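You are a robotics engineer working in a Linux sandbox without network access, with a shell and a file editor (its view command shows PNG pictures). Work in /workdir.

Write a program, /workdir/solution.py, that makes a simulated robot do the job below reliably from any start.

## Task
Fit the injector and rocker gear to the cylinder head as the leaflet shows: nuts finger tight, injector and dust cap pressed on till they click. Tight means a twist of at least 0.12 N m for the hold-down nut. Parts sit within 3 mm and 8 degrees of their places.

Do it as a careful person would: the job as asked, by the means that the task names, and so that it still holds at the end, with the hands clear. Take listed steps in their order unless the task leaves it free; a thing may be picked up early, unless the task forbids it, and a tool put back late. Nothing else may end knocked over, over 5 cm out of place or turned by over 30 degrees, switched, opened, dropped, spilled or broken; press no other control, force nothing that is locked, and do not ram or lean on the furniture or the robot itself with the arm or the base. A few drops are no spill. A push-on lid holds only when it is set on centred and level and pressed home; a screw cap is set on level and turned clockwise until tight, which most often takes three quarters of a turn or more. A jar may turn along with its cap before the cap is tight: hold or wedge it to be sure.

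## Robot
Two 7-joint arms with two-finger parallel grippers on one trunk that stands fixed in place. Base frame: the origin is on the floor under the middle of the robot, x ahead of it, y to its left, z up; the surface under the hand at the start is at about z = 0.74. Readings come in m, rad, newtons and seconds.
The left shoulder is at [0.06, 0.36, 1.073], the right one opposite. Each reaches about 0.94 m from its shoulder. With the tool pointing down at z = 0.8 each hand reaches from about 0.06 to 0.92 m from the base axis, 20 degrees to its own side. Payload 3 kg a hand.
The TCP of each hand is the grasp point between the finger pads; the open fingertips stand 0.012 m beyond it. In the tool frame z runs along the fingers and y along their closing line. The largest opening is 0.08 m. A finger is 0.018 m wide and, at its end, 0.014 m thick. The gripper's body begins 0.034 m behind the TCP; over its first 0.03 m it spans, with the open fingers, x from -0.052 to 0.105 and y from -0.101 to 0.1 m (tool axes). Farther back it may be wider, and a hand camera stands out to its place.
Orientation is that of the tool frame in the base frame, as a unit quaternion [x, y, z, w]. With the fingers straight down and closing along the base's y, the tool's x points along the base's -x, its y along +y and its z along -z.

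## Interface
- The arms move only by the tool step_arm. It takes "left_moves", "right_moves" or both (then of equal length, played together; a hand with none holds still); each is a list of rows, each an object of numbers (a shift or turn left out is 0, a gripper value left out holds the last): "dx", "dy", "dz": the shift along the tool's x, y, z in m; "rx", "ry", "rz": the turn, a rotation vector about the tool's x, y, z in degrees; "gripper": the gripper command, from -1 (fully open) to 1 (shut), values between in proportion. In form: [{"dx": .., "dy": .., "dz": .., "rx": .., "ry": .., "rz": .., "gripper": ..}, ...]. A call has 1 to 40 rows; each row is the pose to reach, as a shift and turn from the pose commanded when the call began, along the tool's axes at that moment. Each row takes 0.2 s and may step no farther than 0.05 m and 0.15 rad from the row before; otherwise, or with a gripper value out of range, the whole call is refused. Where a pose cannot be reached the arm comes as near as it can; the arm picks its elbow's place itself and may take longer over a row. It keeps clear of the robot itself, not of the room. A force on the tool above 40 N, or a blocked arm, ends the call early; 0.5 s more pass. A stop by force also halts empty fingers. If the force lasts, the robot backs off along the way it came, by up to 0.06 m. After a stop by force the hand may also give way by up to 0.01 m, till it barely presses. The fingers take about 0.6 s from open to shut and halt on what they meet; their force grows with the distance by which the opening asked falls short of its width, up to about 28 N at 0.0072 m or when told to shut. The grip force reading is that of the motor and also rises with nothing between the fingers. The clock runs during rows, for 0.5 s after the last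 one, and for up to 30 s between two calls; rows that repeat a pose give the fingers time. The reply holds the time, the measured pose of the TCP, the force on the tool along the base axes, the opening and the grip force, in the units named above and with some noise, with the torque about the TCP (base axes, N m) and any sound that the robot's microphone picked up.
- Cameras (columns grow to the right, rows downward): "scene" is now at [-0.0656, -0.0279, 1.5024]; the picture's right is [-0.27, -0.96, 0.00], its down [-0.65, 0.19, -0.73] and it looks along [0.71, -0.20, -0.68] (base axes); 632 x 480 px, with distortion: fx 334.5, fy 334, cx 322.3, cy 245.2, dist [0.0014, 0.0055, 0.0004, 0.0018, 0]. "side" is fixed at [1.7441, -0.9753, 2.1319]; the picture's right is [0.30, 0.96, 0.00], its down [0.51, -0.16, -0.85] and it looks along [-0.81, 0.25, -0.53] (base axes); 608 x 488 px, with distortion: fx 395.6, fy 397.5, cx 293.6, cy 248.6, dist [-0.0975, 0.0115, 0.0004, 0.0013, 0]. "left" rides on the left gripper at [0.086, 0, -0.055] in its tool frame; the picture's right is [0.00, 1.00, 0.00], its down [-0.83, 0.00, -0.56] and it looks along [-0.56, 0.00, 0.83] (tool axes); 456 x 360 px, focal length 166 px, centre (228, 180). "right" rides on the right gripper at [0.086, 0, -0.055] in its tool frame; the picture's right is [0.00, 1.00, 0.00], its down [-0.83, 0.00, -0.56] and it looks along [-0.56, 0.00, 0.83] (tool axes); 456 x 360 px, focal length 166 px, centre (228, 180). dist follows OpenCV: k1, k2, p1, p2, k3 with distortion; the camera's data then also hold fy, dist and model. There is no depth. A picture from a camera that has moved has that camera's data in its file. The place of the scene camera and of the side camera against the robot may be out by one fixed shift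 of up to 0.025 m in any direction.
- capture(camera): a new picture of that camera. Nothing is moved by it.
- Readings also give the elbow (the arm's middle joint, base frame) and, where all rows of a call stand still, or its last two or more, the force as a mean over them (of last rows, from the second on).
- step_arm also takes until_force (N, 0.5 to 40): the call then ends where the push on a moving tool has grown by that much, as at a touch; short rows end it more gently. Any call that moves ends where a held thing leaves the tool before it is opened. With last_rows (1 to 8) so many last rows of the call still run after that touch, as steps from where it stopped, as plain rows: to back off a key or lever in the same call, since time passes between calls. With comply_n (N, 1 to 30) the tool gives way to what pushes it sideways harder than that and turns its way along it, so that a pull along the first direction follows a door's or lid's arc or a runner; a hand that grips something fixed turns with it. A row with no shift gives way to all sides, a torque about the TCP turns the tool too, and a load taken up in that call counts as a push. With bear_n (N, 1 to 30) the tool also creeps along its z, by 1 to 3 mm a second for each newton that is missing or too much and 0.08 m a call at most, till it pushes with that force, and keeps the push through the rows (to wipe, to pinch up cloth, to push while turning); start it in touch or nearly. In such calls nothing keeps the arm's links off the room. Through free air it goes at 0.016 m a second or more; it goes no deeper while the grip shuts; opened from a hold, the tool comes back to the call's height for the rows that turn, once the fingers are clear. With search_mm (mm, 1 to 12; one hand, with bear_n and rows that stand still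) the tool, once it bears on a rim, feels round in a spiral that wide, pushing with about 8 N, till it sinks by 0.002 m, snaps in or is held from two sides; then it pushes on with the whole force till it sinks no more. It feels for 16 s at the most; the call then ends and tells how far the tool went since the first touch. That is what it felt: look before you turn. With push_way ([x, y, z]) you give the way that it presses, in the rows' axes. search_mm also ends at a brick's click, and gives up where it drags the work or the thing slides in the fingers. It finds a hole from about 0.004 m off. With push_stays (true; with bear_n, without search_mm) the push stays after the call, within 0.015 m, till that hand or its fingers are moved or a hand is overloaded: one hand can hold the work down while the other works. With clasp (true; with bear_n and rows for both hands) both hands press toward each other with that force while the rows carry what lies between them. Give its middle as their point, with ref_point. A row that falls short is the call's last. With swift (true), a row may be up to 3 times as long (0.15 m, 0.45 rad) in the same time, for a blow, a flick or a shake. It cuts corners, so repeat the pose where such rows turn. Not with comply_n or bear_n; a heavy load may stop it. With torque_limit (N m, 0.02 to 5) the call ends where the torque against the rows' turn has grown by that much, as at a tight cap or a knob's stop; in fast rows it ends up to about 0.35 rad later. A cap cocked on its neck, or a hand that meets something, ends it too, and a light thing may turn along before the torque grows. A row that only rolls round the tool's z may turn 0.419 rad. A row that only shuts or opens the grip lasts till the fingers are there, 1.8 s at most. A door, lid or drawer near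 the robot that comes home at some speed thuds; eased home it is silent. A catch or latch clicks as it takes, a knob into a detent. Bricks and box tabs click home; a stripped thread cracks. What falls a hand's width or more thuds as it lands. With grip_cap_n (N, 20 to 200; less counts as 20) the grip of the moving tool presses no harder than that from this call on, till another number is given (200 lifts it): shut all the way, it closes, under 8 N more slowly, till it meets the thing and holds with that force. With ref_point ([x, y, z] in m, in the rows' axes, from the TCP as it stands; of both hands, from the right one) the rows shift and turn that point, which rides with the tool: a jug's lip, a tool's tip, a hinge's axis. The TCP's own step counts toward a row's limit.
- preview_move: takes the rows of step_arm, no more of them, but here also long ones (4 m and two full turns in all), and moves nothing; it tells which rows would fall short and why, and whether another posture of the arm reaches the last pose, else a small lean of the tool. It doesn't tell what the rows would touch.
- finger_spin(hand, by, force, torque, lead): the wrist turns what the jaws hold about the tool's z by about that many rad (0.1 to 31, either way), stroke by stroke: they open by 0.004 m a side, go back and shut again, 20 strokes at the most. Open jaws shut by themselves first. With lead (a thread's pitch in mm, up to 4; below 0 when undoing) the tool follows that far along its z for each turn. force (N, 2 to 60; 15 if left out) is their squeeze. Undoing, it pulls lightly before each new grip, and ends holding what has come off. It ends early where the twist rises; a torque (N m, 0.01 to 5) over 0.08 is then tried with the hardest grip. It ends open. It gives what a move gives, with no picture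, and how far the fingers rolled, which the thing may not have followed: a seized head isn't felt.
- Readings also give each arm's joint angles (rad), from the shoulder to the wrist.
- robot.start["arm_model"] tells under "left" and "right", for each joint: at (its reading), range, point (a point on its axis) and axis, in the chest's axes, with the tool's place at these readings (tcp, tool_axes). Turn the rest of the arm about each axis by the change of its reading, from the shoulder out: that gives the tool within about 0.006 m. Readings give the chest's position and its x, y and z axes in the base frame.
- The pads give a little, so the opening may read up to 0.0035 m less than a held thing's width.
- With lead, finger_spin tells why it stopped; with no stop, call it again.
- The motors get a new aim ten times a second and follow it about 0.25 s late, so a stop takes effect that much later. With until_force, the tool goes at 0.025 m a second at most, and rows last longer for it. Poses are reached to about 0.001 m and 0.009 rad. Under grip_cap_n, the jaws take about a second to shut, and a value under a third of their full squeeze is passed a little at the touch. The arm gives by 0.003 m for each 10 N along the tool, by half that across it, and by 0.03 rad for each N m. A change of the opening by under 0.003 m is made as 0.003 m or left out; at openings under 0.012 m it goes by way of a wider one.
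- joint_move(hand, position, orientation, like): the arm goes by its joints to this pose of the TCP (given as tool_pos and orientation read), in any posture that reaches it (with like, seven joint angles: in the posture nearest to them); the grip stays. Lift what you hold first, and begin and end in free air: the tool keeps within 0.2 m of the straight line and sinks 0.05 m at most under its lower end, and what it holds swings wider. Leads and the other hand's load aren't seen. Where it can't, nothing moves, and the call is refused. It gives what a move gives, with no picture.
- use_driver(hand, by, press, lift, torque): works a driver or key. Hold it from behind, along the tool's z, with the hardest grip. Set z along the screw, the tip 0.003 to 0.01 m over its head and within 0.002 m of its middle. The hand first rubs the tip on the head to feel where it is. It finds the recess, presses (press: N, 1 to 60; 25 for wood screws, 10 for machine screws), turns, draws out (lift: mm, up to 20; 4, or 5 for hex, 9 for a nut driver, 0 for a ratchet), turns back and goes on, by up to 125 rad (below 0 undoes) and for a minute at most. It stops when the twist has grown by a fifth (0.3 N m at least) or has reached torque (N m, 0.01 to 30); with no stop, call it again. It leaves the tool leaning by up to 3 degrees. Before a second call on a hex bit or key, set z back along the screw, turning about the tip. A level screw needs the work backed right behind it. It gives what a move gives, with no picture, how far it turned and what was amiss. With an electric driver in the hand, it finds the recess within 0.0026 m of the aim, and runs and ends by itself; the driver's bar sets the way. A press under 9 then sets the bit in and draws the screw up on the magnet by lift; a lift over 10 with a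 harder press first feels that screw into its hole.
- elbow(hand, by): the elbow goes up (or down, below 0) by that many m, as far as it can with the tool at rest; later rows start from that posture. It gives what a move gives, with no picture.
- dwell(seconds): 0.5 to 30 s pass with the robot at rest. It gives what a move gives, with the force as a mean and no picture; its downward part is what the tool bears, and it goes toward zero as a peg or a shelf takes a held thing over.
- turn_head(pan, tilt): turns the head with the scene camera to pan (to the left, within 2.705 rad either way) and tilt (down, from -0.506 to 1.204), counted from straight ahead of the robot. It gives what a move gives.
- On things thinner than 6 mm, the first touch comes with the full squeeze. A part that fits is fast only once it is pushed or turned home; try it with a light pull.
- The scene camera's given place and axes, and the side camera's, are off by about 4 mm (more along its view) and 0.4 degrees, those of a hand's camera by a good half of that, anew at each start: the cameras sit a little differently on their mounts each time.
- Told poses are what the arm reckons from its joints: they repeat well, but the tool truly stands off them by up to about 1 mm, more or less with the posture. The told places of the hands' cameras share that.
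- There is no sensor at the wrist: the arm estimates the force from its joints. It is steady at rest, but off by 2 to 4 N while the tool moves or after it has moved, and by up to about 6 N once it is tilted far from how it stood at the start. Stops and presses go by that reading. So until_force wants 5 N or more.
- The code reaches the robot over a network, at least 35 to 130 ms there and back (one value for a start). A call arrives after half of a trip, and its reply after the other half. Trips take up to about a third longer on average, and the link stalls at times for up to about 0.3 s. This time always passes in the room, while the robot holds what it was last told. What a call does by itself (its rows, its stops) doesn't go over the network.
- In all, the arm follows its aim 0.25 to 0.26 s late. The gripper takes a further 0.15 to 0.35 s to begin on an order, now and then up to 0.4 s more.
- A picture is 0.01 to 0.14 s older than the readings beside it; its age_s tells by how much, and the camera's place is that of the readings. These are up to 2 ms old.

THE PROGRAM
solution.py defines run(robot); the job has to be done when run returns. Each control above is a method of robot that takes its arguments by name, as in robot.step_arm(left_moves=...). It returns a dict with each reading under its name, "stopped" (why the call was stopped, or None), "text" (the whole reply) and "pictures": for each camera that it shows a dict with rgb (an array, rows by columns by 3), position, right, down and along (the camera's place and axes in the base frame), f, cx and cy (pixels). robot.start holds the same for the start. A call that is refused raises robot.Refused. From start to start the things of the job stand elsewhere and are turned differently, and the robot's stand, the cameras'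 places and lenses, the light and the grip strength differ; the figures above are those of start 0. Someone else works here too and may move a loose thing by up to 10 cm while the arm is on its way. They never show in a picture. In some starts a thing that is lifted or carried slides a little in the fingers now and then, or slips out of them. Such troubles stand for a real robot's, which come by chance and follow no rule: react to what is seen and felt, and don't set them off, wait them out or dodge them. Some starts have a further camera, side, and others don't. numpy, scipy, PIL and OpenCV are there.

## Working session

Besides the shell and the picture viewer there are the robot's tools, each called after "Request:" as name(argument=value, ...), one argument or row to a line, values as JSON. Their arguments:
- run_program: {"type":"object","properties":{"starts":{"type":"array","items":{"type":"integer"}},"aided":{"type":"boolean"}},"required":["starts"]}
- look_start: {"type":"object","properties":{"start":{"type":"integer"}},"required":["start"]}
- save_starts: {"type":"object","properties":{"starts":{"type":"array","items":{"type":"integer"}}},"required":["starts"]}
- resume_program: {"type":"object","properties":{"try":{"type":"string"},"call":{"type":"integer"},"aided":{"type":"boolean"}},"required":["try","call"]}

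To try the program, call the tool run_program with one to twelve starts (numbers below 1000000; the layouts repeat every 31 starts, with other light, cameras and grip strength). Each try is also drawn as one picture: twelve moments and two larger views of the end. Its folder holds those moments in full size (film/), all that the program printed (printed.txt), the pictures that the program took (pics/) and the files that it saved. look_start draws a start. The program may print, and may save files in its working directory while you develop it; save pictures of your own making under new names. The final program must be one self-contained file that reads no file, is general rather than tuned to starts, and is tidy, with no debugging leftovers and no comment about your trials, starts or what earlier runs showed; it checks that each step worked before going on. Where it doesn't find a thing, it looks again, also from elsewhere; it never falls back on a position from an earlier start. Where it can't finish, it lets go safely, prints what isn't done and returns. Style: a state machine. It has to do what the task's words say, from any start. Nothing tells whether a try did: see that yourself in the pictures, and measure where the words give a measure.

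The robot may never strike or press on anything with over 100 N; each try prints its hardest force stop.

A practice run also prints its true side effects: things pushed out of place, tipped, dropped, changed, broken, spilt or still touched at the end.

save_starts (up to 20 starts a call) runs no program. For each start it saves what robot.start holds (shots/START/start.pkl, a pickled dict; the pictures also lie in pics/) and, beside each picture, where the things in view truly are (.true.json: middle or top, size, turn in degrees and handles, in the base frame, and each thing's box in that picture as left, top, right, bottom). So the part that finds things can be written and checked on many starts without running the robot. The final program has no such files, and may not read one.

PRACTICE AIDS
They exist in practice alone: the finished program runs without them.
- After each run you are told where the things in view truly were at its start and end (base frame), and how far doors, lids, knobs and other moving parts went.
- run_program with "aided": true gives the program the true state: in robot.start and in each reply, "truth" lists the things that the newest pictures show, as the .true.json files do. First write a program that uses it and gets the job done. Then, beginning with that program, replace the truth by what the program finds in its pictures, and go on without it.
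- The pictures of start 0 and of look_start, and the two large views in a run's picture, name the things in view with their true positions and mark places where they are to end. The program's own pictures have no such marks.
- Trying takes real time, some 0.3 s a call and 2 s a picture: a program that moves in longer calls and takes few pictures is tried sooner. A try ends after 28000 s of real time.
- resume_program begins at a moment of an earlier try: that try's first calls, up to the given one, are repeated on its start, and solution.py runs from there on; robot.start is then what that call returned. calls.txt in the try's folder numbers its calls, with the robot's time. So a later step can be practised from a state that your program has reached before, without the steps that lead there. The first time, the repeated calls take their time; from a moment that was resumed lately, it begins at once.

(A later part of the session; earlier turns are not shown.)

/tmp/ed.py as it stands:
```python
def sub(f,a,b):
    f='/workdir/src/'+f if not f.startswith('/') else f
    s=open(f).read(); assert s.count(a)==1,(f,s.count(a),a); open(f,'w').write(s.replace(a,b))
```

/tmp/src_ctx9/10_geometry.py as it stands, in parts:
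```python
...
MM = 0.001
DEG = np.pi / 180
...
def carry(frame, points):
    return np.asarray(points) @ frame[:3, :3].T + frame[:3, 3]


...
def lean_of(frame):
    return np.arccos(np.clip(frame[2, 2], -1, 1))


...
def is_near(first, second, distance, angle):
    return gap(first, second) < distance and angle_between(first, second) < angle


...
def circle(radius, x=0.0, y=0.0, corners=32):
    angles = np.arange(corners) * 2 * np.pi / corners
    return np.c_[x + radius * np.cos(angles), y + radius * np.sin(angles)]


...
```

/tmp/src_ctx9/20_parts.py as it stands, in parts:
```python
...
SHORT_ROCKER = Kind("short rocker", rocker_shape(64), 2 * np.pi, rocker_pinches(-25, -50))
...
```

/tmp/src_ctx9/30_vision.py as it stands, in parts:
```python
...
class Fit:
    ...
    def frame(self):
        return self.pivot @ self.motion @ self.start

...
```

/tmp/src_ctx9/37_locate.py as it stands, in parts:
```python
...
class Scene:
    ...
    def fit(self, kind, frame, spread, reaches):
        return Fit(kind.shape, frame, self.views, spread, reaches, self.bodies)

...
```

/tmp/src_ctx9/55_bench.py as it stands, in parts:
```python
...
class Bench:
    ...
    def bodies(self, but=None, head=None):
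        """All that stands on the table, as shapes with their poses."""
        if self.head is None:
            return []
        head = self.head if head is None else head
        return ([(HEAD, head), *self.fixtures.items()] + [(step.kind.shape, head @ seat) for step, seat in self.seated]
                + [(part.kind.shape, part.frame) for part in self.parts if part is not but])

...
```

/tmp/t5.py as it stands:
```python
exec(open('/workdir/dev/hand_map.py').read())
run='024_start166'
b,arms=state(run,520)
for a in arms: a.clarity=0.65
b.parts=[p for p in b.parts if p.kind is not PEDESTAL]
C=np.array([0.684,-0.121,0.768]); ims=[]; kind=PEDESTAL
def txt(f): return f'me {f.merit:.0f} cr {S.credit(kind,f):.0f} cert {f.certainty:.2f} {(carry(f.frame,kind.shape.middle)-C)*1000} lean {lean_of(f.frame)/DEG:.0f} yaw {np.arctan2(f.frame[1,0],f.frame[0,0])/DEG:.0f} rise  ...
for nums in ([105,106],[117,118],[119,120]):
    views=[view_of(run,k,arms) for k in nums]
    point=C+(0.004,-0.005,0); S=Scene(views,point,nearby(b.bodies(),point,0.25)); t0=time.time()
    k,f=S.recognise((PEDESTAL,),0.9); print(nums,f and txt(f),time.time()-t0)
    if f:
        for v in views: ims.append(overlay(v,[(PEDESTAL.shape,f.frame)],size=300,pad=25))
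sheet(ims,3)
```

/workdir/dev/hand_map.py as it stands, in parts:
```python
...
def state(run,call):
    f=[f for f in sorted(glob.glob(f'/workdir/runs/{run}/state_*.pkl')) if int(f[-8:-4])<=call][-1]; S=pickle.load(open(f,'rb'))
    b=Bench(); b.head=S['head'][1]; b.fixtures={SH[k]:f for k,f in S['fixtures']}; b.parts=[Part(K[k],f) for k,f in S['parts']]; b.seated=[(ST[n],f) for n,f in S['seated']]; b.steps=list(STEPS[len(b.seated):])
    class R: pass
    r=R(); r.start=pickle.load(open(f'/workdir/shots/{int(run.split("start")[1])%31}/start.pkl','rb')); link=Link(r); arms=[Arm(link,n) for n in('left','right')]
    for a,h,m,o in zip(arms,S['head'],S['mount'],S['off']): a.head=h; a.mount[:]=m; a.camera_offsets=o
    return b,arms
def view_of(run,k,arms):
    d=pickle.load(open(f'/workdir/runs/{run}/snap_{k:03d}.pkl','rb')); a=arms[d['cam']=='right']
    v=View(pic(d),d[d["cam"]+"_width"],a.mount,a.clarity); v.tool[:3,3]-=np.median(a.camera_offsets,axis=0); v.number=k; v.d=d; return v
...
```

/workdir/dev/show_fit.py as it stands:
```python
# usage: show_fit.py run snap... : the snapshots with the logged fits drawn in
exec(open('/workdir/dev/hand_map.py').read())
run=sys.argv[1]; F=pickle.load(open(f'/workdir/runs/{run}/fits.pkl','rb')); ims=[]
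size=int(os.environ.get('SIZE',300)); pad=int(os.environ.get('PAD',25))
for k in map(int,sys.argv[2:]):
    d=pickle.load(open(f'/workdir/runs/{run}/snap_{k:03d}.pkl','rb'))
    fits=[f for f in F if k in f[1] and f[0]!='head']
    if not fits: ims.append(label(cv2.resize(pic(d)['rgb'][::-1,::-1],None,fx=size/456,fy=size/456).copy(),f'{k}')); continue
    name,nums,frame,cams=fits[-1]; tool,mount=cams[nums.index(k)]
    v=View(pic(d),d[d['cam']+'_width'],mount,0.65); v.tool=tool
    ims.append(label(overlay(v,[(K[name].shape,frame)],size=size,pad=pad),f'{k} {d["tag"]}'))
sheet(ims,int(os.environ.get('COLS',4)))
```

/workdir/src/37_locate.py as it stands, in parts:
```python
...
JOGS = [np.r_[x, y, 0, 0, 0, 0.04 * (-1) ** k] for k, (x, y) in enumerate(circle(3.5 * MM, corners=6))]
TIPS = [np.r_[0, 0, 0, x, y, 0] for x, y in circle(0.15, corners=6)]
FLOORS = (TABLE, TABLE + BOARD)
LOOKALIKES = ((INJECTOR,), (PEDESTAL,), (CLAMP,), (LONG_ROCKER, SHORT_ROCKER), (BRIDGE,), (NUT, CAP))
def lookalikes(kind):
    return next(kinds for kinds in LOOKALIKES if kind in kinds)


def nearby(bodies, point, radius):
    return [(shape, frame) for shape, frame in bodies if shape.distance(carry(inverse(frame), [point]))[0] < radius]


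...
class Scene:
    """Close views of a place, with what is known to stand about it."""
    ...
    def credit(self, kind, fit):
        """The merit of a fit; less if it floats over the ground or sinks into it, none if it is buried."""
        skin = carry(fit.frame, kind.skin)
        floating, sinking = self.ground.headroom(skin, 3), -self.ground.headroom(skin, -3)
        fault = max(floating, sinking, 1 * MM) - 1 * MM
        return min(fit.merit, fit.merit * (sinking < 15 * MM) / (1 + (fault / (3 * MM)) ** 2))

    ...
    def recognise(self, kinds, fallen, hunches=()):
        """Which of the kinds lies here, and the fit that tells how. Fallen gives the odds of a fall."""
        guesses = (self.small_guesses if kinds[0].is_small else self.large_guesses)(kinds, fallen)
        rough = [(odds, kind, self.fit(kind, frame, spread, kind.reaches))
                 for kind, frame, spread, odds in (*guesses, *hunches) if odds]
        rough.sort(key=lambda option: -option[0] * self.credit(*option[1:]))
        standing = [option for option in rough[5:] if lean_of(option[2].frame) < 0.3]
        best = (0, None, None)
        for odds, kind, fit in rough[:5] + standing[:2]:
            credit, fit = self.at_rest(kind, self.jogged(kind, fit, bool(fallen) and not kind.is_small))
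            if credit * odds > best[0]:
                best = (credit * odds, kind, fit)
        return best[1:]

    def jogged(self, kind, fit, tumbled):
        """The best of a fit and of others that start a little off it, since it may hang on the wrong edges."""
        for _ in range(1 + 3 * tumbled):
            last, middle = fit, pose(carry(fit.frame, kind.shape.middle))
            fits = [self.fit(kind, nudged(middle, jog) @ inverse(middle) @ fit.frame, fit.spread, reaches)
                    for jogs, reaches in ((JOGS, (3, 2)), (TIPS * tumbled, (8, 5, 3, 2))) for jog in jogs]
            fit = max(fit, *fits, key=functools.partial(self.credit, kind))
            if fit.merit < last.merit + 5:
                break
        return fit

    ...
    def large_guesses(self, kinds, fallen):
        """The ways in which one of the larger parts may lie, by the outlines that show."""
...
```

```bash
cd /workdir; grep -n "short rocker" runs/024_start169/log.txt | cut -c1-200 | tail -22; SIZE=330 python3 dev/show_fit.py 024_start169 131 132 133 134
```

```text
270:  recognise short rocker v[139, 140] sup 0.42 moved [ 0.  -0.5 -0.1][ 1.4 -1.3 -1. ] at [ 560.4 -800.4  759.4] lean 99 err [-0.5 -1.6 -0.7] true tilt 111 yaw 15.0
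271:== choose [short rocker] #597 t=1149 cpu=255 mb=255 pic 141
272:== inspect [short rocker] #597 t=1149 cpu=260 mb=255 pic 141 plan right cost 17.5 pitch 66 x 0 depth -1.0 open 35 seat False lean 34
273:  follow d=2.0 short rocker v[141, 142] sup 0.43 moved [0.5 0.7 0.3][ 4.1 -5.7  0.9] at [ 560.5 -799.7  761.3] lean 106 err [ 0.  -0.9 -0.3] true tilt 111 yaw 15.0
274:== pick [short rocker] #603 t=1166 cpu=260 mb=255 pic 143
277:  see_held short rocker v[143] sup 0.53  change [-1.1  2.  -1.9][6.3 0.6 0.1] err [1.  0.5 1.2] true tilt 111 yaw 15.0
278:== set_down [short rocker] #612 t=1176 cpu=261 mb=255 pic 144
279:  see_held short rocker v[144] sup 0.57  change [-0.   0.3 -0.1][ 0.9 -0.2 -0.1] err [ 0.1  0.1 -0.4] true tilt 22 yaw -120.0
282:== find_again [short rocker] #619 t=1189 cpu=261 mb=255 pic 145
283:  recognise short rocker v[145, 146] sup 0.47 moved [ 0.1 -0.   0.2][ 0.  0. -0.] at [ 440.1 -640.4  740.2] lean 0 err [0.3 0.1 0.2] true tilt 0 yaw -126.0
284:== choose [short rocker] #625 t=1197 cpu=267 mb=255 pic 147
285:== inspect [short rocker] #625 t=1197 cpu=267 mb=255 pic 147 plan right cost 0.0 pitch 0 x 0 depth 3.2 open 44 seat True lean 0
286:  follow d=0.3 short rocker v[147, 148] sup 0.47 moved [ 0.  -0.   0.4][-0. -0.  0.] at [ 440.  -640.5  740.4] lean 0 err [0.2 0.  0.4] true tilt 0 yaw -126.0
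287:== pick [short rocker] #631 t=1210 cpu=268 mb=255 pic 149
290:  see_held short rocker v[149] sup 0.48  change [-0.5  0.7  0.1][0.1 0.1 0.2] err [ 0.7  0.4 -0.1] true tilt 0 yaw -126.0
291:== align [short rocker] #638 t=1218 cpu=268 mb=255 pic 150
292:  see_held short rocker v[150] sup 0.41  change [0.2 0.1 0.5][0.1 0.  0.1] err [-0.   1.   0.8] true tilt 0 yaw -91.0
294:  see_held short rocker v[151] sup 0.44  change [ 0.2 -0.1  0.4][ 0.  -0.4 -0.1] err [-0.2  1.2  1.3] true tilt 0 yaw -90.0
296:== insert [short rocker] #647 t=1227 cpu=268 mb=255 pic 152 held [-0.5  0.8 18.3][  0.2 179.6  -0.1]
299:== release [short rocker] #649 t=1231 cpu=268 mb=255 pic 152
301:== check [short rocker] #651 t=1234 cpu=268 mb=255 pic 152
303:  check short rocker v[152] sup 0.47 moved [-0.3 -0.1 -0.3][ 0.2  0.2 -0.1] at [ 716.2 -343.1  900.9] lean 0 err [0.8 0.8 0.9] true tilt 0 yaw -90.0
```

View /workdir/view/a.png

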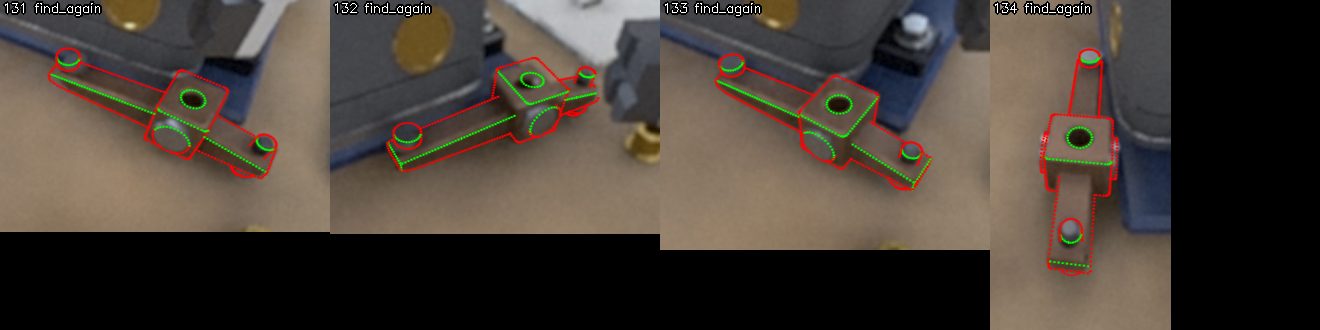

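```bash
cd /workdir; cat > /tmp/t6.py <<'E'
exec(open('/workdir/dev/hand_map.py').read())
run='024_start169'
b,arms=state(run,560)
for a in arms: a.clarity=0.62
b.parts=[p for p in b.parts if p.kind is not SHORT_ROCKER]
def txt(kind,f): return f'{kind.name} me {f.merit:.0f} cr {S.credit(kind,f):.0f} cert {f.certainty:.2f} {(carry(f.frame,kind.shape.middle)-C)*1000} lean {lean_of(f.frame)/DEG:.0f} yaw {np.arctan2(f.frame[1,0],f.frame[0,0])/DEG:.0f} rise {np.arcsin(f.frame[2,0])/DEG:.0f}'
for nums in ([131,132],[133,134]):
    views=[view_of(run,k,arms) for k in nums]
    t=[t for t in views[-1].d['truth'] if t['name']=='short rocker arm'][0]; C=np.array(t['centre']); print(t)
    point=C+(0.002,-0.001,0); S=Scene(views,point,nearby(b.bodies(),point,0.25)); t0=time.time()
    kinds=lookalikes(SHORT_ROCKER)
    R=[(kind,S.fit(kind,frame,spread,kind.reaches)) for kind,frame,spread,odds in S.large_guesses(kinds,0.9)]
    R.sort(key=lambda r:-S.credit(*r)); print(len(R),time.time()-t0)
    for k,f in R[:8]: print('  ',txt(k,f),'->',txt(k,S.jogged(k,f,True))[12:])
    k,f=S.recognise(kinds,0.9); print(nums,f and txt(k,f),time.time()-t0)
E
python3 /tmp/t6.py
```

```text
{'name': 'short rocker arm', 'centre': [0.533, -0.375, 0.753], 'size': [0.033, 0.113, 0.03], 'yaw': -7.0, 'tilt': 177, 'foot_top_z': [0.735, 0.771]}
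120 7.459033966064453
   short rocker me 95 cr 78 cert 0.48 [-5.32  1.23  5.8 ] lean 176 yaw -93 rise -1 ->  me 210 cr 210 cert 0.72 [ 0.42 -0.08 -0.36] lean 176 yaw -97 rise 3
   short rocker me 94 cr 76 cert 0.48 [-5.46  1.24  5.94] lean 176 yaw -93 rise -1 ->  me 210 cr 210 cert 0.72 [ 0.41 -0.07 -0.35] lean 176 yaw -97 rise 3
   long rocker me 58 cr 50 cert 0.42 [-5.4  13.14  6.28] lean 177 yaw -92 rise -2 -> me 166 cr 166 cert 0.63 [ 1.93 11.72 -1.34] lean 176 yaw -97 rise 3
   long rocker me 57 cr 46 cert 0.42 [-5.75 13.18  6.5 ] lean 177 yaw -92 rise -2 -> me 164 cr 164 cert 0.62 [ 1.27 11.93 -0.67] lean 176 yaw -96 rise 2
   short rocker me -42 cr -42 cert 0.31 [-9.74  3.31 10.25] lean 174 yaw 81 rise -3 ->  me -6 cr -6 cert 0.35 [-7.56  2.28  8.6 ] lean 175 yaw 86 rise -3
   short rocker me -43 cr -43 cert 0.31 [-9.8   3.31 10.28] lean 174 yaw 81 rise -3 ->  me -9 cr -9 cert 0.34 [-7.87  2.46  8.94] lean 174 yaw 86 rise -3
   short rocker me -45 cr -45 cert 0.29 [-13.81   1.92  -0.52] lean 171 yaw -94 rise 1 ->  me 15 cr 2 cert 0.37 [-5.28  0.58 -6.49] lean 150 yaw -98 rise 4
   short rocker me -48 cr -48 cert 0.29 [-13.94   1.86  -0.53] lean 172 yaw -94 rise 0 ->  me 13 cr 2 cert 0.36 [-5.73  0.29 -6.01] lean 150 yaw -99 rise 5
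[131, 132] short rocker me 206 cr 206 cert 0.71 [ 0.82 -0.3  -0.89] lean 176 yaw -97 rise 3 32.09450650215149
{'name': 'short rocker arm', 'centre': [0.533, -0.375, 0.753], 'size': [0.033, 0.113, 0.03], 'yaw': -7.0, 'tilt': 177, 'foot_top_z': [0.735, 0.771]}
120 7.724678039550781
   short rocker me 171 cr 171 cert 0.67 [ 0.27 -0.36 -0.48] lean 177 yaw -96 rise 2 ->  me 172 cr 172 cert 0.67 [ 0.27 -0.36 -0.47] lean 177 yaw -97 rise 2
   short rocker me 171 cr 171 cert 0.67 [ 0.27 -0.34 -0.48] lean 177 yaw -96 rise 2 ->  me 172 cr 172 cert 0.67 [ 0.3  -0.35 -0.51] lean 177 yaw -96 rise 2
   short rocker me 171 cr 171 cert 0.67 [ 0.29 -0.33 -0.51] lean 177 yaw -96 rise 2 ->  me 172 cr 172 cert 0.67 [ 0.28 -0.35 -0.5 ] lean 177 yaw -97 rise 2
   short rocker me 171 cr 170 cert 0.67 [ 0.29 -0.33 -0.52] lean 177 yaw -96 rise 2 ->  me 172 cr 172 cert 0.67 [ 0.29 -0.34 -0.51] lean 177 yaw -96 rise 2
   long rocker me 137 cr 136 cert 0.61 [ 1.17 11.72 -0.57] lean 178 yaw -96 rise 1 -> me 137 cr 136 cert 0.61 [ 1.17 11.72 -0.57] lean 178 yaw -96 rise 1
   long rocker me 136 cr 135 cert 0.60 [ 1.15 11.73 -0.54] lean 178 yaw -96 rise 1 -> me 138 cr 136 cert 0.61 [ 1.18 11.73 -0.59] lean 178 yaw -96 rise 1
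   long rocker me 132 cr 132 cert 0.60 [ 1.45 11.64 -1.04] lean 177 yaw -96 rise 2 -> me 136 cr 135 cert 0.60 [ 1.22 11.72 -0.66] lean 178 yaw -96 rise 1
   long rocker me 132 cr 132 cert 0.59 [ 1.44 11.63 -1.02] lean 177 yaw -96 rise 2 -> me 136 cr 135 cert 0.60 [ 1.24 11.72 -0.68] lean 178 yaw -96 rise 1
[133, 134] short rocker me 167 cr 167 cert 0.66 [ 0.31 -0.38 -0.64] lean 177 yaw -97 rise 2 23.380854845046997
```

```bash
cd /workdir; cat > /tmp/e1.py <<'E'
exec(open('/tmp/ed.py').read())
sub('37_locate.py','''        rough = [(odds, kind, self.fit(kind, frame, spread, kind.reaches))
                 for kind, frame, spread, odds in (*guesses, *hunches) if odds]
        rough.sort(key=lambda option: -option[0] * self.credit(*option[1:]))
        standing = [option for option in rough[5:] if lean_of(option[2].frame) < 0.3]
        best = (0, None, None)
        for odds, kind, fit in rough[:5] + standing[:2]:
''','''        fits = [(odds, kind, self.fit(kind, frame, spread, kind.reaches))
                for kind, frame, spread, odds in (*guesses, *hunches) if odds]
        rough, best = [], (0, None, None)
        for odds, kind, fit in sorted(fits, key=lambda option: -option[0] * self.credit(*option[1:])):
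            if not any(same is kind and is_near(other.frame, fit.frame, 0.7 * MM, 0.03) for _, same, other in rough):
                rough.append((odds, kind, fit))
        standing = [option for option in rough[4:] if lean_of(option[2].frame) < 0.3]
        for odds, kind, fit in rough[:4] + standing[:2]:
''')
E
python3 /tmp/e1.py; awk 'length>120' src/*.py; python3 /tmp/t5.py; (timeout 500 python3 dev/t_rec.py 0.25 024 2>&1 | tail -32)
```

```text
[105, 106] me 377 cr 377 cert 0.81 [-0.31 -0.45  0.59] lean 97 yaw 113 rise -10 9.385467052459717
[117, 118] me 245 cr 245 cert 0.72 [ 0.02 -0.14 -0.07] lean 97 yaw 113 rise -10 10.04366397857666
[119, 120] me 190 cr 187 cert 0.60 [ 5.81  3.06 -2.23] lean 90 yaw 112 rise -10 10.878249883651733
BAD 4/159 20 was pedestal 0.45 e=60 -> pedestal cert 0.47 err 60.4 lean 0/0
BAD 4/159 26 was pedestal 0.52 e=1178 -> pedestal cert 0.48 err 1193.8 lean 0/0
BAD 4/159 28 was pedestal 0.56 e=1191 -> pedestal cert 0.38 err 1180.0 lean 0/0
BAD 4/159 64 was pedestal 0.55 e=1063 -> pedestal cert 0.36 err 1062.9 lean 4/0
ok  4/159 66 was pedestal 0.47 e=1048 -> nothing
ok  4/161 80 was bridge 0.50 e=6 -> bridge cert 0.74 err 0.7 lean 0/0
ok  4/166 20 was pedestal 0.49 e=35 -> pedestal cert 0.78 err 0.4 lean 0/0
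BAD 4/166 28 was short rocker 0.51 e=280 -> short rocker cert 0.48 err 280.2 lean 8/0
ok  4/166 40 was long rocker 0.40 e=295 -> nothing
BAD 4/166 121 was pedestal 0.48 e=792 -> pedestal cert 0.49 err 812.9 lean 91/97
BAD 4/166 123 was pedestal 0.44 e=770 -> pedestal cert 0.48 err 787.7 lean 136/97
ok  4/169 48 was bridge 0.46 e=12 -> bridge cert 0.69 err 0.5 lean 0/0
ok  4/169 131 was short rocker 0.61 e=7 -> short rocker cert 0.77 err 1.3 lean 176/177
BAD 4/181 40 was bridge 0.50 e=301 -> bridge cert 0.39 err 314.0 lean 32/0
BAD 4/181 42 was bridge 0.65 e=317 -> bridge cert 0.50 err 317.6 lean 35/0
BAD 4/182 36 was bridge 0.57 e=526 -> bridge cert 0.34 err 573.7 lean 25/0
BAD 4/182 38 was bridge 0.50 e=495 -> bridge cert 0.21 err 491.2 lean 27/0
ok  4/182 69 was bridge 0.54 e=27 -> bridge cert 0.68 err 2.1 lean 91/90
BAD 4/182 71 was bridge 0.78 e=5 -> bridge cert 0.57 err 5.0 lean 90/90
ok  4/182 91 was bridge 0.63 e=4 -> bridge cert 0.75 err 1.1 lean 89/90
ok  4/182 93 was bridge 0.52 e=171 -> nothing
BAD 4/182 95 was bridge 0.54 e=167 -> bridge cert 0.19 err 179.1 lean 156/90
ok  4/182 139 was bridge 0.76 e=3 -> bridge cert 0.79 err 0.7 lean 91/90
49 62 2.5s each
```

```bash
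cd /workdir; cat > /tmp/e1.py <<'E'
exec(open('/tmp/ed.py').read())
sub('37_locate.py','''TIPS = [np.r_[0, 0, 0, x, y, 0] for x, y in circle(0.15, corners=6)]
''','''JOLTS = [np.r_[0, 0, 0, x, y, 0] for x, y in circle(0.15, corners=6)] + [2 * jog for jog in JOGS]
''')
sub('37_locate.py','(TIPS * tumbled, (8, 5, 3, 2))','(JOLTS * tumbled, (7, 4, 2))')
E
python3 /tmp/e1.py; python3 /tmp/t5.py; (timeout 500 python3 dev/t_rec.py 0.0 024_start182 024_start169 2>&1 | tail -32); ./build.sh dev/wrap.py
```

```text
[105, 106] me 378 cr 378 cert 0.81 [-0.29 -0.44  0.58] lean 97 yaw 113 rise -10 14.463788270950317
[117, 118] me 245 cr 245 cert 0.72 [ 0.03 -0.15 -0.09] lean 97 yaw 113 rise -10 13.51942753791809
[119, 120] me 242 cr 242 cert 0.75 [ 0.4  -0.05  0.04] lean 96 yaw 113 rise -10 15.759366512298584
ok  4/169 48 was bridge 0.46 e=12 -> bridge cert 0.69 err 0.5 lean 0/0
ok  4/169 131 was short rocker 0.61 e=7 -> short rocker cert 0.77 err 1.3 lean 176/177
BAD 4/182 36 was bridge 0.57 e=526 -> bridge cert 0.28 err 571.7 lean 13/0
BAD 4/182 38 was bridge 0.50 e=495 -> bridge cert 0.25 err 495.9 lean 27/0
ok  4/182 69 was bridge 0.54 e=27 -> bridge cert 0.74 err 1.3 lean 89/90
BAD 4/182 71 was bridge 0.78 e=5 -> bridge cert 0.57 err 5.0 lean 89/90
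ok  4/182 91 was bridge 0.63 e=4 -> bridge cert 0.71 err 2.0 lean 91/90
BAD 4/182 93 was bridge 0.52 e=171 -> bridge cert 0.21 err 124.0 lean 3/90
BAD 4/182 95 was bridge 0.54 e=167 -> bridge cert 0.21 err 157.3 lean 162/90
ok  4/182 139 was bridge 0.76 e=3 -> bridge cert 0.79 err 0.7 lean 91/90
8 13 5.2s each
2199 solution.py
```

Request:
run_program(
  starts=[159,161,162,166,181,191,198,199,201,202,205,206],
  aided=true,
)

```text
start 159: the program ran to its end; ended at 1350 s after 616 calls; force stops 0; side effects: none; picture: runs/025_start159/film.png
truly, at the start (base frame, m): injector clamp middle [0.715, 0.078, 0.754], turned -145.0 degrees; valve bridge middle [0.541, -0.479, 0.747], turned -176.0 degrees; long rocker arm middle [0.738, -0.292, 0.762], turned -125.0 degrees; valve bridge middle [0.732, -0.405, 0.755], turned -47.0 degrees; short rocker arm middle [0.505, -0.322, 0.755], turned 33.0 degrees; rocker pedestal middle [0.624, -0.621, 0.761], turned 164.0 degrees; new injector middle [0.706, 0.187, 0.831], turned -76.0 degrees; dust cap middle [0.637, 0.104, 0.755], turned 105.0 degrees; hold-down nut middle [0.618, 0.22, 0.751], turned 1.0 degrees; hold-down nut middle [0.845, 0.182, 0.747], turned 104.0 degrees; hold-down nut middle [0.552, -0.082, 0.747], turned -54.0 degrees; head kit board middle [0.671, 0.122, 0.788], turned -76.0 degrees; leaflet middle [0.975, 0.18, 0.873], turned -90.0 degrees
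truly, at the end (base frame, m): injector clamp middle [0.659, -0.159, 0.888], turned -90.0 degrees; valve bridge middle [0.678, -0.126, 0.9], turned 89.0 degrees; long rocker arm middle [0.739, -0.126, 0.915], turned -90.0 degrees; valve bridge middle [0.701, -0.194, 0.9], turned -90.0 degrees; short rocker arm middle [0.752, -0.194, 0.915], turned -90.0 degrees; rocker pedestal middle [0.766, -0.16, 0.883], turned -90.0 degrees; new injector middle [0.69, -0.16, 0.859], turned -74.0 degrees; dust cap middle [0.69, -0.16, 0.934], turned 90.0 degrees; hold-down nut middle [0.624, -0.16, 0.9], turned -164.0 degrees; hold-down nut middle [0.766, -0.194, 0.93], turned -46.0 degrees; hold-down nut middle [0.766, -0.126, 0.93], turned 11.0 degrees
Setback: the nut does not lie as it did.

start 161: the program ran to its end; ended at 1317 s after 669 calls; force stops 0; side effects: none; picture: runs/025_start161/film.png
truly, at the start (base frame, m): injector clamp middle [0.597, 0.088, 0.754], turned 3.0 degrees; valve bridge middle [0.883, -0.474, 0.747], turned -19.0 degrees; long rocker arm middle [0.684, -0.366, 0.762], turned -2.0 degrees; valve bridge middle [0.598, -0.541, 0.747], turned 88.0 degrees; short rocker arm middle [0.483, -0.273, 0.755], turned -67.0 degrees; rocker pedestal middle [0.507, -0.377, 0.761], turned 131.0 degrees; new injector middle [0.69, 0.195, 0.831], turned -90.0 degrees; dust cap middle [0.842, -0.076, 0.748], turned 164.0 degrees; hold-down nut middle [0.501, 0.173, 0.747], turned -73.0 degrees; hold-down nut middle [0.647, 0.047, 0.754], turned 28.0 degrees; head kit board middle [0.64, 0.14, 0.788], turned -90.0 degrees; head kit board middle [0.733, -0.366, 0.749], turned -91.0 degrees
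truly, at the end (base frame, m): injector clamp middle [0.609, -0.11, 0.888], turned -90.0 degrees; valve bridge middle [0.651, -0.144, 0.9], turned -90.0 degrees; long rocker arm middle [0.69, -0.077, 0.915], turned -90.0 degrees; valve bridge middle [0.628, -0.076, 0.9], turned 89.0 degrees; short rocker arm middle [0.702, -0.144, 0.915], turned -90.0 degrees; rocker pedestal middle [0.716, -0.11, 0.883], turned 91.0 degrees; new injector middle [0.64, -0.11, 0.859], turned -120.0 degrees; hold-down nut middle [0.574, -0.11, 0.9], turned -107.0 degrees; hold-down nut middle [0.762, -0.052, 0.747], turned 40.0 degrees; hold-down nut middle [0.647, 0.047, 0.754], turned 28.0 degrees; head kit board middle [0.64, 0.14, 0.788], turned -90.0 degrees; leaflet middle [0.93, 0.243, 0.873], turned -95.0 degrees; head kit board middle [0.733, -0.366, 0.749], turned -91.0 degrees
Setback: no nut can be gripped where it lies.
Setback: no nut can be gripped where it lies.
Setback: no nut can be gripped where it lies.
Setback: no nut can be gripped where it lies.
Not done: left rocker nut, right rocker nut, dust cap

start 162: the program ran to its end; ended at 1598 s after 658 calls; force stops 0; side effects: none; picture: runs/025_start162/film.png
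truly, at the start (base frame, m): injector clamp middle [0.594, 0.046, 0.754], turned -56.0 degrees; valve bridge middle [0.636, -0.288, 0.755], turned 172.0 degrees; long rocker arm middle [0.429, -0.352, 0.754], turned -173.0 degrees; valve bridge middle [0.892, -0.404, 0.747], turned 154.0 degrees; short rocker arm middle [0.46, -0.122, 0.755], turned -49.0 degrees; rocker pedestal middle [0.816, -0.169, 0.761], turned 61.0 degrees; new injector middle [0.7, 0.179, 0.831], turned -94.0 degrees; dust cap middle [0.705, 0.274, 0.748], turned 132.0 degrees; hold-down nut middle [0.432, 0.231, 0.747], turned 16.0 degrees; hold-down nut middle [0.491, -0.016, 0.747], turned 13.0 degrees; hold-down nut middle [0.729, 0.123, 0.754], turned 34.0 degrees; head kit board middle [0.646, 0.127, 0.788], turned -94.0 degrees
truly, at the end (base frame, m): injector clamp middle [0.609, -0.109, 0.888], turned -90.0 degrees; valve bridge middle [0.628, -0.076, 0.9], turned -90.0 degrees; long rocker arm middle [0.69, -0.076, 0.915], turned -87.0 degrees; valve bridge middle [0.652, -0.144, 0.9], turned 89.0 degrees; short rocker arm middle [0.702, -0.145, 0.915], turned -90.0 degrees; rocker pedestal middle [0.717, -0.11, 0.883], turned 90.0 degrees; new injector middle [0.64, -0.11, 0.859], turned -121.0 degrees; dust cap middle [0.64, -0.11, 0.934], turned 87.0 degrees; hold-down nut middle [0.574, -0.11, 0.9], turned 78.0 degrees; hold-down nut middle [0.716, -0.076, 0.93], turned 72.0 degrees; hold-down nut middle [0.716, -0.144, 0.93], turned -111.0 degrees
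Setback: the left arm did not get there (stopped in row 9 (left hand): the held thing left the tool; the commanded pose is now the measured one).

start 166: the program ran to its end; ended at 1485 s after 672 calls; force stops 0; side effects: none; picture: runs/025_start166/film.png
truly, at the start (base frame, m): injector clamp middle [0.769, 0.405, 0.746], turned -19.0 degrees; valve bridge middle [0.607, -0.318, 0.755], turned -59.0 degrees; long rocker arm middle [0.834, -0.147, 0.759], turned 66.0 degrees; valve bridge middle [0.457, -0.129, 0.747], turned 45.0 degrees; short rocker arm middle [0.723, -0.4, 0.755], turned 89.0 degrees; rocker pedestal middle [0.507, -0.229, 0.761], turned -90.0 degrees; new injector middle [0.666, 0.356, 0.831], turned -89.0 degrees; dust cap middle [0.433, 0.295, 0.748], turned -131.0 degrees; hold-down nut middle [0.789, 0.228, 0.747], turned 29.0 degrees; hold-down nut middle [0.46, 0.096, 0.747], turned 16.0 degrees; hold-down nut middle [0.654, 0.207, 0.754], turned -114.0 degrees; head kit board middle [0.618, 0.299, 0.788], turned -89.0 degrees; head kit board middle [0.697, -0.229, 0.749], turned -98.0 degrees
truly, at the end (base frame, m): injector clamp middle [0.61, 0.04, 0.888], turned -90.0 degrees; valve bridge middle [0.627, 0.074, 0.9], turned -91.0 degrees; long rocker arm middle [0.69, 0.074, 0.915], turned -91.0 degrees; valve bridge middle [0.652, 0.006, 0.9], turned -90.0 degrees; short rocker arm middle [0.701, 0.005, 0.915], turned -90.0 degrees; rocker pedestal middle [0.716, 0.04, 0.883], turned -90.0 degrees; new injector middle [0.64, 0.04, 0.859], turned -120.0 degrees; dust cap middle [0.64, 0.04, 0.934], turned -148.0 degrees; hold-down nut middle [0.716, 0.006, 0.93], turned -48.0 degrees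; hold-down nut middle [0.716, 0.074, 0.93], turned -50.0 degrees; hold-down nut middle [0.574, 0.04, 0.9], turned -48.0 degrees
Setback: the right arm did not get there (stopped in row 4 (right hand): the held thing left the tool; the commanded pose is now the measured one).
Setback: the right arm did not get there (stopped in row 3 (right hand): the held thing left the tool; the commanded pose is now the measured one).
Setback: the right arm did not get there (stopped in row 6 (right hand): the held thing left the tool; the commanded pose is now the measured one).

start 181: the program ran to its end; ended at 1454 s after 653 calls; force stops 0; side effects: none; picture: runs/025_start181/film.png
truly, at the start (base frame, m): injector clamp middle [0.759, 0.161, 0.746], turned 146.0 degrees; valve bridge middle [0.927, -0.211, 0.747], turned 83.0 degrees; long rocker arm middle [0.629, -0.303, 0.762], turned -36.0 degrees; valve bridge middle [0.548, -0.528, 0.747], turned 159.0 degrees; short rocker arm middle [0.411, -0.121, 0.755], turned -7.0 degrees; rocker pedestal middle [0.515, -0.421, 0.761], turned -64.0 degrees; new injector middle [0.647, 0.239, 0.831], turned -102.0 degrees; dust cap middle [0.784, 0.028, 0.748], turned -141.0 degrees; hold-down nut middle [0.694, 0.267, 0.754], turned 29.0 degrees; hold-down nut middle [0.494, -0.134, 0.747], turned -115.0 degrees; hold-down nut middle [0.564, 0.308, 0.751], turned -48.0 degrees; head kit board middle [0.645, -0.325, 0.749], turned -90.0 degrees; head kit board middle [0.586, 0.195, 0.788], turned -102.0 degrees
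truly, at the end (base frame, m): injector clamp middle [0.609, -0.06, 0.888], turned -90.0 degrees; valve bridge middle [0.653, -0.094, 0.9], turned -90.0 degrees; long rocker arm middle [0.69, -0.026, 0.915], turned -90.0 degrees; valve bridge middle [0.628, -0.026, 0.9], turned 90.0 degrees; short rocker arm middle [0.702, -0.094, 0.915], turned -90.0 degrees; rocker pedestal middle [0.717, -0.059, 0.883], turned -90.0 degrees; new injector middle [0.64, -0.06, 0.859], turned -120.0 degrees; dust cap middle [0.64, -0.06, 0.934], turned -126.0 degrees; hold-down nut middle [0.574, -0.06, 0.9], turned -103.0 degrees; hold-down nut middle [0.716, -0.026, 0.93], turned -110.0 degrees; hold-down nut middle [0.716, -0.094, 0.93], turned -109.0 degrees

start 191: the program ran to its end; ended at 1489 s after 633 calls; force stops 0; side effects: none; picture: runs/025_start191/film.png
truly, at the start (base frame, m): injector clamp middle [0.684, 0.423, 0.746], turned -157.0 degrees; valve bridge middle [0.457, -0.025, 0.747], turned 153.0 degrees; long rocker arm middle [0.747, -0.458, 0.754], turned 120.0 degrees; valve bridge middle [0.455, -0.33, 0.747], turned -57.0 degrees; short rocker arm middle [0.782, -0.132, 0.755], turned -91.0 degrees; rocker pedestal middle [0.852, -0.335, 0.761], turned 43.0 degrees; new injector middle [0.69, 0.295, 0.831], turned -90.0 degrees; dust cap middle [0.674, 0.249, 0.755], turned 144.0 degrees; hold-down nut middle [0.445, 0.084, 0.747], turned 118.0 degrees; hold-down nut middle [0.501, 0.046, 0.747], turned -67.0 degrees; hold-down nut middle [0.678, 0.122, 0.747], turned 45.0 degrees; head kit board middle [0.645, -0.275, 0.749], turned -90.0 degrees; head kit board middle [0.64, 0.24, 0.788], turned -90.0 degrees
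truly, at the end (base frame, m): injector clamp middle [0.609, -0.01, 0.888], turned -90.0 degrees; valve bridge middle [0.652, -0.043, 0.9], turned -91.0 degrees; long rocker arm middle [0.69, 0.025, 0.915], turned -90.0 degrees; valve bridge middle [0.627, 0.024, 0.9], turned -91.0 degrees; short rocker arm middle [0.702, -0.044, 0.915], turned -90.0 degrees; rocker pedestal middle [0.716, -0.009, 0.883], turned 90.0 degrees; new injector middle [0.64, -0.01, 0.859], turned -120.0 degrees; dust cap middle [0.64, -0.01, 0.934], turned 136.0 degrees; hold-down nut middle [0.574, -0.01, 0.9], turned 132.0 degrees; hold-down nut middle [0.716, 0.024, 0.93], turned -106.0 degrees; hold-down nut middle [0.716, -0.044, 0.93], turned 15.0 degrees
Setback: the fingers have too little room at the dust cap.
Setback: the fingers have too little room at the dust cap.

start 198: the program ran to its end; ended at 1241 s after 553 calls; force stops 1, the hardest at 40 N; side effects: none; picture: runs/025_start198/film.png
truly, at the start (base frame, m): injector clamp middle [0.594, 0.202, 0.746], turned -8.0 degrees; valve bridge middle [0.65, -0.382, 0.754], turned 95.0 degrees; long rocker arm middle [0.859, -0.342, 0.76], turned 49.0 degrees; valve bridge middle [0.805, -0.464, 0.755], turned -108.0 degrees; short rocker arm middle [0.554, -0.417, 0.755], turned -167.0 degrees; rocker pedestal middle [0.696, -0.491, 0.769], turned 82.0 degrees; new injector middle [0.69, 0.08, 0.831], turned -94.0 degrees; dust cap middle [0.458, -0.103, 0.748], turned -102.0 degrees; hold-down nut middle [0.593, -0.06, 0.754], turned 27.0 degrees; hold-down nut middle [0.486, -0.173, 0.747], turned -19.0 degrees; hold-down nut middle [0.739, 0.126, 0.751], turned -49.0 degrees; head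 kit board middle [0.776, -0.46, 0.749], turned -76.0 degrees; head kit board middle [0.636, 0.028, 0.788], turned -94.0 degrees
truly, at the end (base frame, m): injector clamp middle [0.609, -0.21, 0.888], turned -90.0 degrees; valve bridge middle [0.652, -0.244, 0.9], turned 90.0 degrees; long rocker arm middle [0.689, -0.176, 0.915], turned -90.0 degrees; valve bridge middle [0.628, -0.176, 0.9], turned -90.0 degrees; short rocker arm middle [0.702, -0.244, 0.915], turned -90.0 degrees; rocker pedestal middle [0.716, -0.21, 0.883], turned 90.0 degrees; new injector middle [0.64, -0.21, 0.859], turned -105.0 degrees; dust cap middle [0.64, -0.21, 0.934], turned -151.0 degrees; hold-down nut middle [0.716, -0.176, 0.93], turned 133.0 degrees; hold-down nut middle [0.574, -0.21, 0.9], turned 15.0 degrees; hold-down nut middle [0.716, -0.244, 0.93], turned -46.0 degrees

start 199: the program ran to its end; ended at 1458 s after 642 calls; force stops 0; side effects: none; picture: runs/025_start199/film.png
truly, at the start (base frame, m): injector clamp middle [0.473, 0.179, 0.746], turned 108.0 degrees; valve bridge middle [0.586, -0.572, 0.755], turned -81.0 degrees; long rocker arm middle [0.665, -0.366, 0.762], turned -79.0 degrees; valve bridge middle [0.637, -0.673, 0.747], turned 32.0 degrees; short rocker arm middle [0.821, -0.452, 0.755], turned 169.0 degrees; rocker pedestal middle [0.52, -0.451, 0.769], turned 118.0 degrees; new injector middle [0.687, 0.085, 0.831], turned -90.0 degrees; dust cap middle [0.784, -0.07, 0.748], turned -104.0 degrees; hold-down nut middle [0.499, -0.083, 0.747], turned -179.0 degrees; hold-down nut middle [0.507, -0.163, 0.747], turned -124.0 degrees; hold-down nut middle [0.776, 0.033, 0.747], turned 140.0 degrees; head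 kit board middle [0.637, 0.03, 0.788], turned -90.0 degrees; head kit board middle [0.626, -0.472, 0.749], turned -89.0 degrees; leaflet middle [0.935, 0.087, 0.873], turned -94.0 degrees
truly, at the end (base frame, m): injector clamp middle [0.609, -0.21, 0.888], turned -90.0 degrees; valve bridge middle [0.652, -0.244, 0.9], turned -90.0 degrees; long rocker arm middle [0.689, -0.177, 0.915], turned -87.0 degrees; valve bridge middle [0.627, -0.176, 0.9], turned 89.0 degrees; short rocker arm middle [0.702, -0.244, 0.915], turned -90.0 degrees; rocker pedestal middle [0.716, -0.21, 0.883], turned 91.0 degrees; new injector middle [0.64, -0.21, 0.859], turned -105.0 degrees; dust cap middle [0.64, -0.21, 0.934], turned -74.0 degrees; hold-down nut middle [0.574, -0.21, 0.9], turned 129.0 degrees; hold-down nut middle [0.716, -0.244, 0.93], turned 134.0 degrees; hold-down nut middle [0.716, -0.176, 0.93], turned 71.0 degrees
Setback: the long rocker is not in the fingers.
Setback: the right arm did not get there (stopped in row 6 (right hand): the held thing left the tool; the commanded pose is now the measured one).
Setback: the right arm did not get there (stopped in row 2 (right hand): the held thing left the tool; the commanded pose is now the measured one).

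start 201: the program ran to its end; ended at 1407 s after 556 calls; force stops 0; side effects: none; picture: runs/025_start201/film.png
truly, at the start (base frame, m): injector clamp middle [0.77, 0.173, 0.754], turned 74.0 degrees; valve bridge middle [0.604, -0.508, 0.747], turned 45.0 degrees; long rocker arm middle [0.708, -0.228, 0.762], turned -109.0 degrees; valve bridge middle [0.718, -0.336, 0.755], turned 29.0 degrees; short rocker arm middle [0.546, -0.233, 0.755], turned 166.0 degrees; rocker pedestal middle [0.91, -0.328, 0.761], turned 145.0 degrees; new injector middle [0.811, 0.237, 0.831], turned -99.0 degrees; dust cap middle [0.557, 0.151, 0.748], turned -165.0 degrees; hold-down nut middle [0.728, 0.105, 0.754], turned -109.0 degrees; hold-down nut middle [0.562, -0.081, 0.747], turned -145.0 degrees; hold-down nut middle [0.554, 0.211, 0.747], turned 62.0 degrees; head kit board middle [0.667, -0.317, 0.749], turned -88.0 degrees
truly, at the end (base frame, m): injector clamp middle [0.659, -0.06, 0.888], turned -91.0 degrees; valve bridge middle [0.702, -0.094, 0.9], turned 90.0 degrees; long rocker arm middle [0.739, -0.025, 0.915], turned -93.0 degrees; valve bridge middle [0.677, -0.026, 0.9], turned -90.0 degrees; short rocker arm middle [0.751, -0.093, 0.915], turned -90.0 degrees; rocker pedestal middle [0.766, -0.059, 0.883], turned -90.0 degrees; new injector middle [0.69, -0.06, 0.859], turned -120.0 degrees; dust cap middle [0.69, -0.06, 0.934], turned -166.0 degrees; hold-down nut middle [0.624, -0.06, 0.9], turned -103.0 degrees; hold-down nut middle [0.766, -0.094, 0.93], turned -109.0 degrees; hold-down nut middle [0.766, -0.026, 0.93], turned 16.0 degrees

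start 202: the program ran to its end; ended at 1245 s after 499 calls; force stops 0; side effects: none; picture: runs/025_start202/film.png
truly, at the start (base frame, m): injector clamp middle [0.691, 0.198, 0.754], turned -149.0 degrees; valve bridge middle [0.652, -0.372, 0.755], turned -43.0 degrees; long rocker arm middle [0.589, -0.197, 0.762], turned -148.0 degrees; valve bridge middle [0.803, -0.442, 0.747], turned -40.0 degrees; short rocker arm middle [0.888, -0.244, 0.755], turned -153.0 degrees; rocker pedestal middle [0.385, -0.197, 0.761], turned -39.0 degrees; new injector middle [0.705, 0.312, 0.831], turned -83.0 degrees; dust cap middle [0.477, 0.063, 0.748], turned 70.0 degrees; hold-down nut middle [0.418, 0.138, 0.747], turned 115.0 degrees; hold-down nut middle [0.583, 0.314, 0.754], turned 19.0 degrees; hold-down nut middle [0.491, 0.157, 0.747], turned -83.0 degrees; head kit board middle [0.603, -0.265, 0.749], turned -90.0 degrees; head kit board middle [0.662, 0.252, 0.788], turned -83.0 degrees
truly, at the end (base frame, m): injector clamp middle [0.609, -0.01, 0.888], turned -90.0 degrees; valve bridge middle [0.652, -0.044, 0.9], turned -90.0 degrees; long rocker arm middle [0.69, 0.025, 0.915], turned -90.0 degrees; valve bridge middle [0.627, 0.024, 0.9], turned -90.0 degrees; short rocker arm middle [0.702, -0.044, 0.915], turned -90.0 degrees; rocker pedestal middle [0.717, -0.01, 0.883], turned -90.0 degrees; new injector middle [0.64, -0.01, 0.859], turned -105.0 degrees; dust cap middle [0.64, -0.01, 0.934], turned 40.0 degrees; hold-down nut middle [0.716, 0.024, 0.93], turned 130.0 degrees; hold-down nut middle [0.716, -0.044, 0.93], turned -47.0 degrees; hold-down nut middle [0.574, -0.01, 0.9], turned -46.0 degrees

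start 205: the program ran to its end; ended at 1238 s after 580 calls; force stops 0; side effects: none; picture: runs/025_start205/film.png
truly, at the start (base frame, m): injector clamp middle [0.582, 0.313, 0.746], turned -51.0 degrees; valve bridge middle [0.697, -0.477, 0.755], turned 88.0 degrees; long rocker arm middle [0.631, -0.272, 0.764], turned 69.0 degrees; valve bridge middle [0.447, -0.482, 0.747], turned -88.0 degrees; short rocker arm middle [0.588, -0.58, 0.755], turned 92.0 degrees; rocker pedestal middle [0.556, -0.393, 0.769], turned -141.0 degrees; new injector middle [0.68, 0.179, 0.831], turned -96.0 degrees; dust cap middle [0.484, -0.057, 0.748], turned 177.0 degrees; hold-down nut middle [0.526, 0.157, 0.751], turned -86.0 degrees; hold-down nut middle [0.769, 0.101, 0.747], turned -14.0 degrees; hold-down nut middle [0.529, -0.114, 0.747], turned 94.0 degrees; head kit board middle [0.645, -0.375, 0.749], turned -90.0 degrees; head kit board middle [0.625, 0.129, 0.788], turned -96.0 degrees
truly, at the end (base frame, m): injector clamp middle [0.609, -0.11, 0.888], turned -90.0 degrees; valve bridge middle [0.653, -0.144, 0.9], turned 89.0 degrees; long rocker arm middle [0.69, -0.076, 0.915], turned -90.0 degrees; valve bridge middle [0.627, -0.076, 0.9], turned -90.0 degrees; short rocker arm middle [0.702, -0.144, 0.915], turned -90.0 degrees; rocker pedestal middle [0.717, -0.111, 0.883], turned -90.0 degrees; new injector middle [0.64, -0.11, 0.859], turned -120.0 degrees; dust cap middle [0.484, -0.057, 0.748], turned 177.0 degrees; hold-down nut middle [0.716, -0.076, 0.93], turned 133.0 degrees; hold-down nut middle [0.574, -0.11, 0.9], turned -108.0 degrees; hold-down nut middle [0.529, -0.114, 0.747], turned 94.0 degrees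; head kit board middle [0.645, -0.375, 0.749], turned -90.0 degrees; head kit board middle [0.625, 0.13, 0.788], turned -96.0 degrees
Setback: no nut can be gripped where it lies.
Setback: no nut can be gripped where it lies.
Setback: no nut can be gripped where it lies.
Setback: no nut can be gripped where it lies.
Not done: right rocker nut, dust cap

start 206: the program ran to its end; ended at 1291 s after 554 calls; force stops 2, the hardest at 40 N; side effects: none; picture: runs/025_start206/film.png
truly, at the start (base frame, m): injector clamp middle [0.655, 0.259, 0.746], turned -43.0 degrees; valve bridge middle [0.493, -0.253, 0.747], turned -50.0 degrees; long rocker arm middle [0.745, -0.373, 0.763], turned -17.0 degrees; valve bridge middle [0.561, -0.395, 0.747], turned 164.0 degrees; short rocker arm middle [0.506, -0.527, 0.755], turned 170.0 degrees; rocker pedestal middle [0.852, -0.544, 0.767], turned -175.0 degrees; new injector middle [0.74, 0.145, 0.831], turned -90.0 degrees; dust cap middle [0.631, 0.049, 0.755], turned -30.0 degrees; hold-down nut middle [0.637, 0.117, 0.754], turned 8.0 degrees; hold-down nut middle [0.815, 0.155, 0.747], turned -49.0 degrees; hold-down nut middle [0.435, 0.069, 0.747], turned 69.0 degrees; head kit board middle [0.69, 0.09, 0.788], turned -90.0 degrees; head kit board middle [0.74, -0.439, 0.749], turned -100.0 degrees
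truly, at the end (base frame, m): injector clamp middle [0.659, -0.16, 0.888], turned -90.0 degrees; valve bridge middle [0.702, -0.194, 0.9], turned -90.0 degrees; long rocker arm middle [0.739, -0.127, 0.915], turned -90.0 degrees; valve bridge middle [0.677, -0.126, 0.9], turned 90.0 degrees; short rocker arm middle [0.751, -0.195, 0.915], turned -90.0 degrees; rocker pedestal middle [0.766, -0.16, 0.883], turned -90.0 degrees; new injector middle [0.69, -0.16, 0.859], turned -73.0 degrees; dust cap middle [0.69, -0.16, 0.934], turned -44.0 degrees; hold-down nut middle [0.766, -0.126, 0.93], turned 13.0 degrees; hold-down nut middle [0.766, -0.194, 0.93], turned -165.0 degrees; hold-down nut middle [0.624, -0.16, 0.9], turned 15.0 degrees
```

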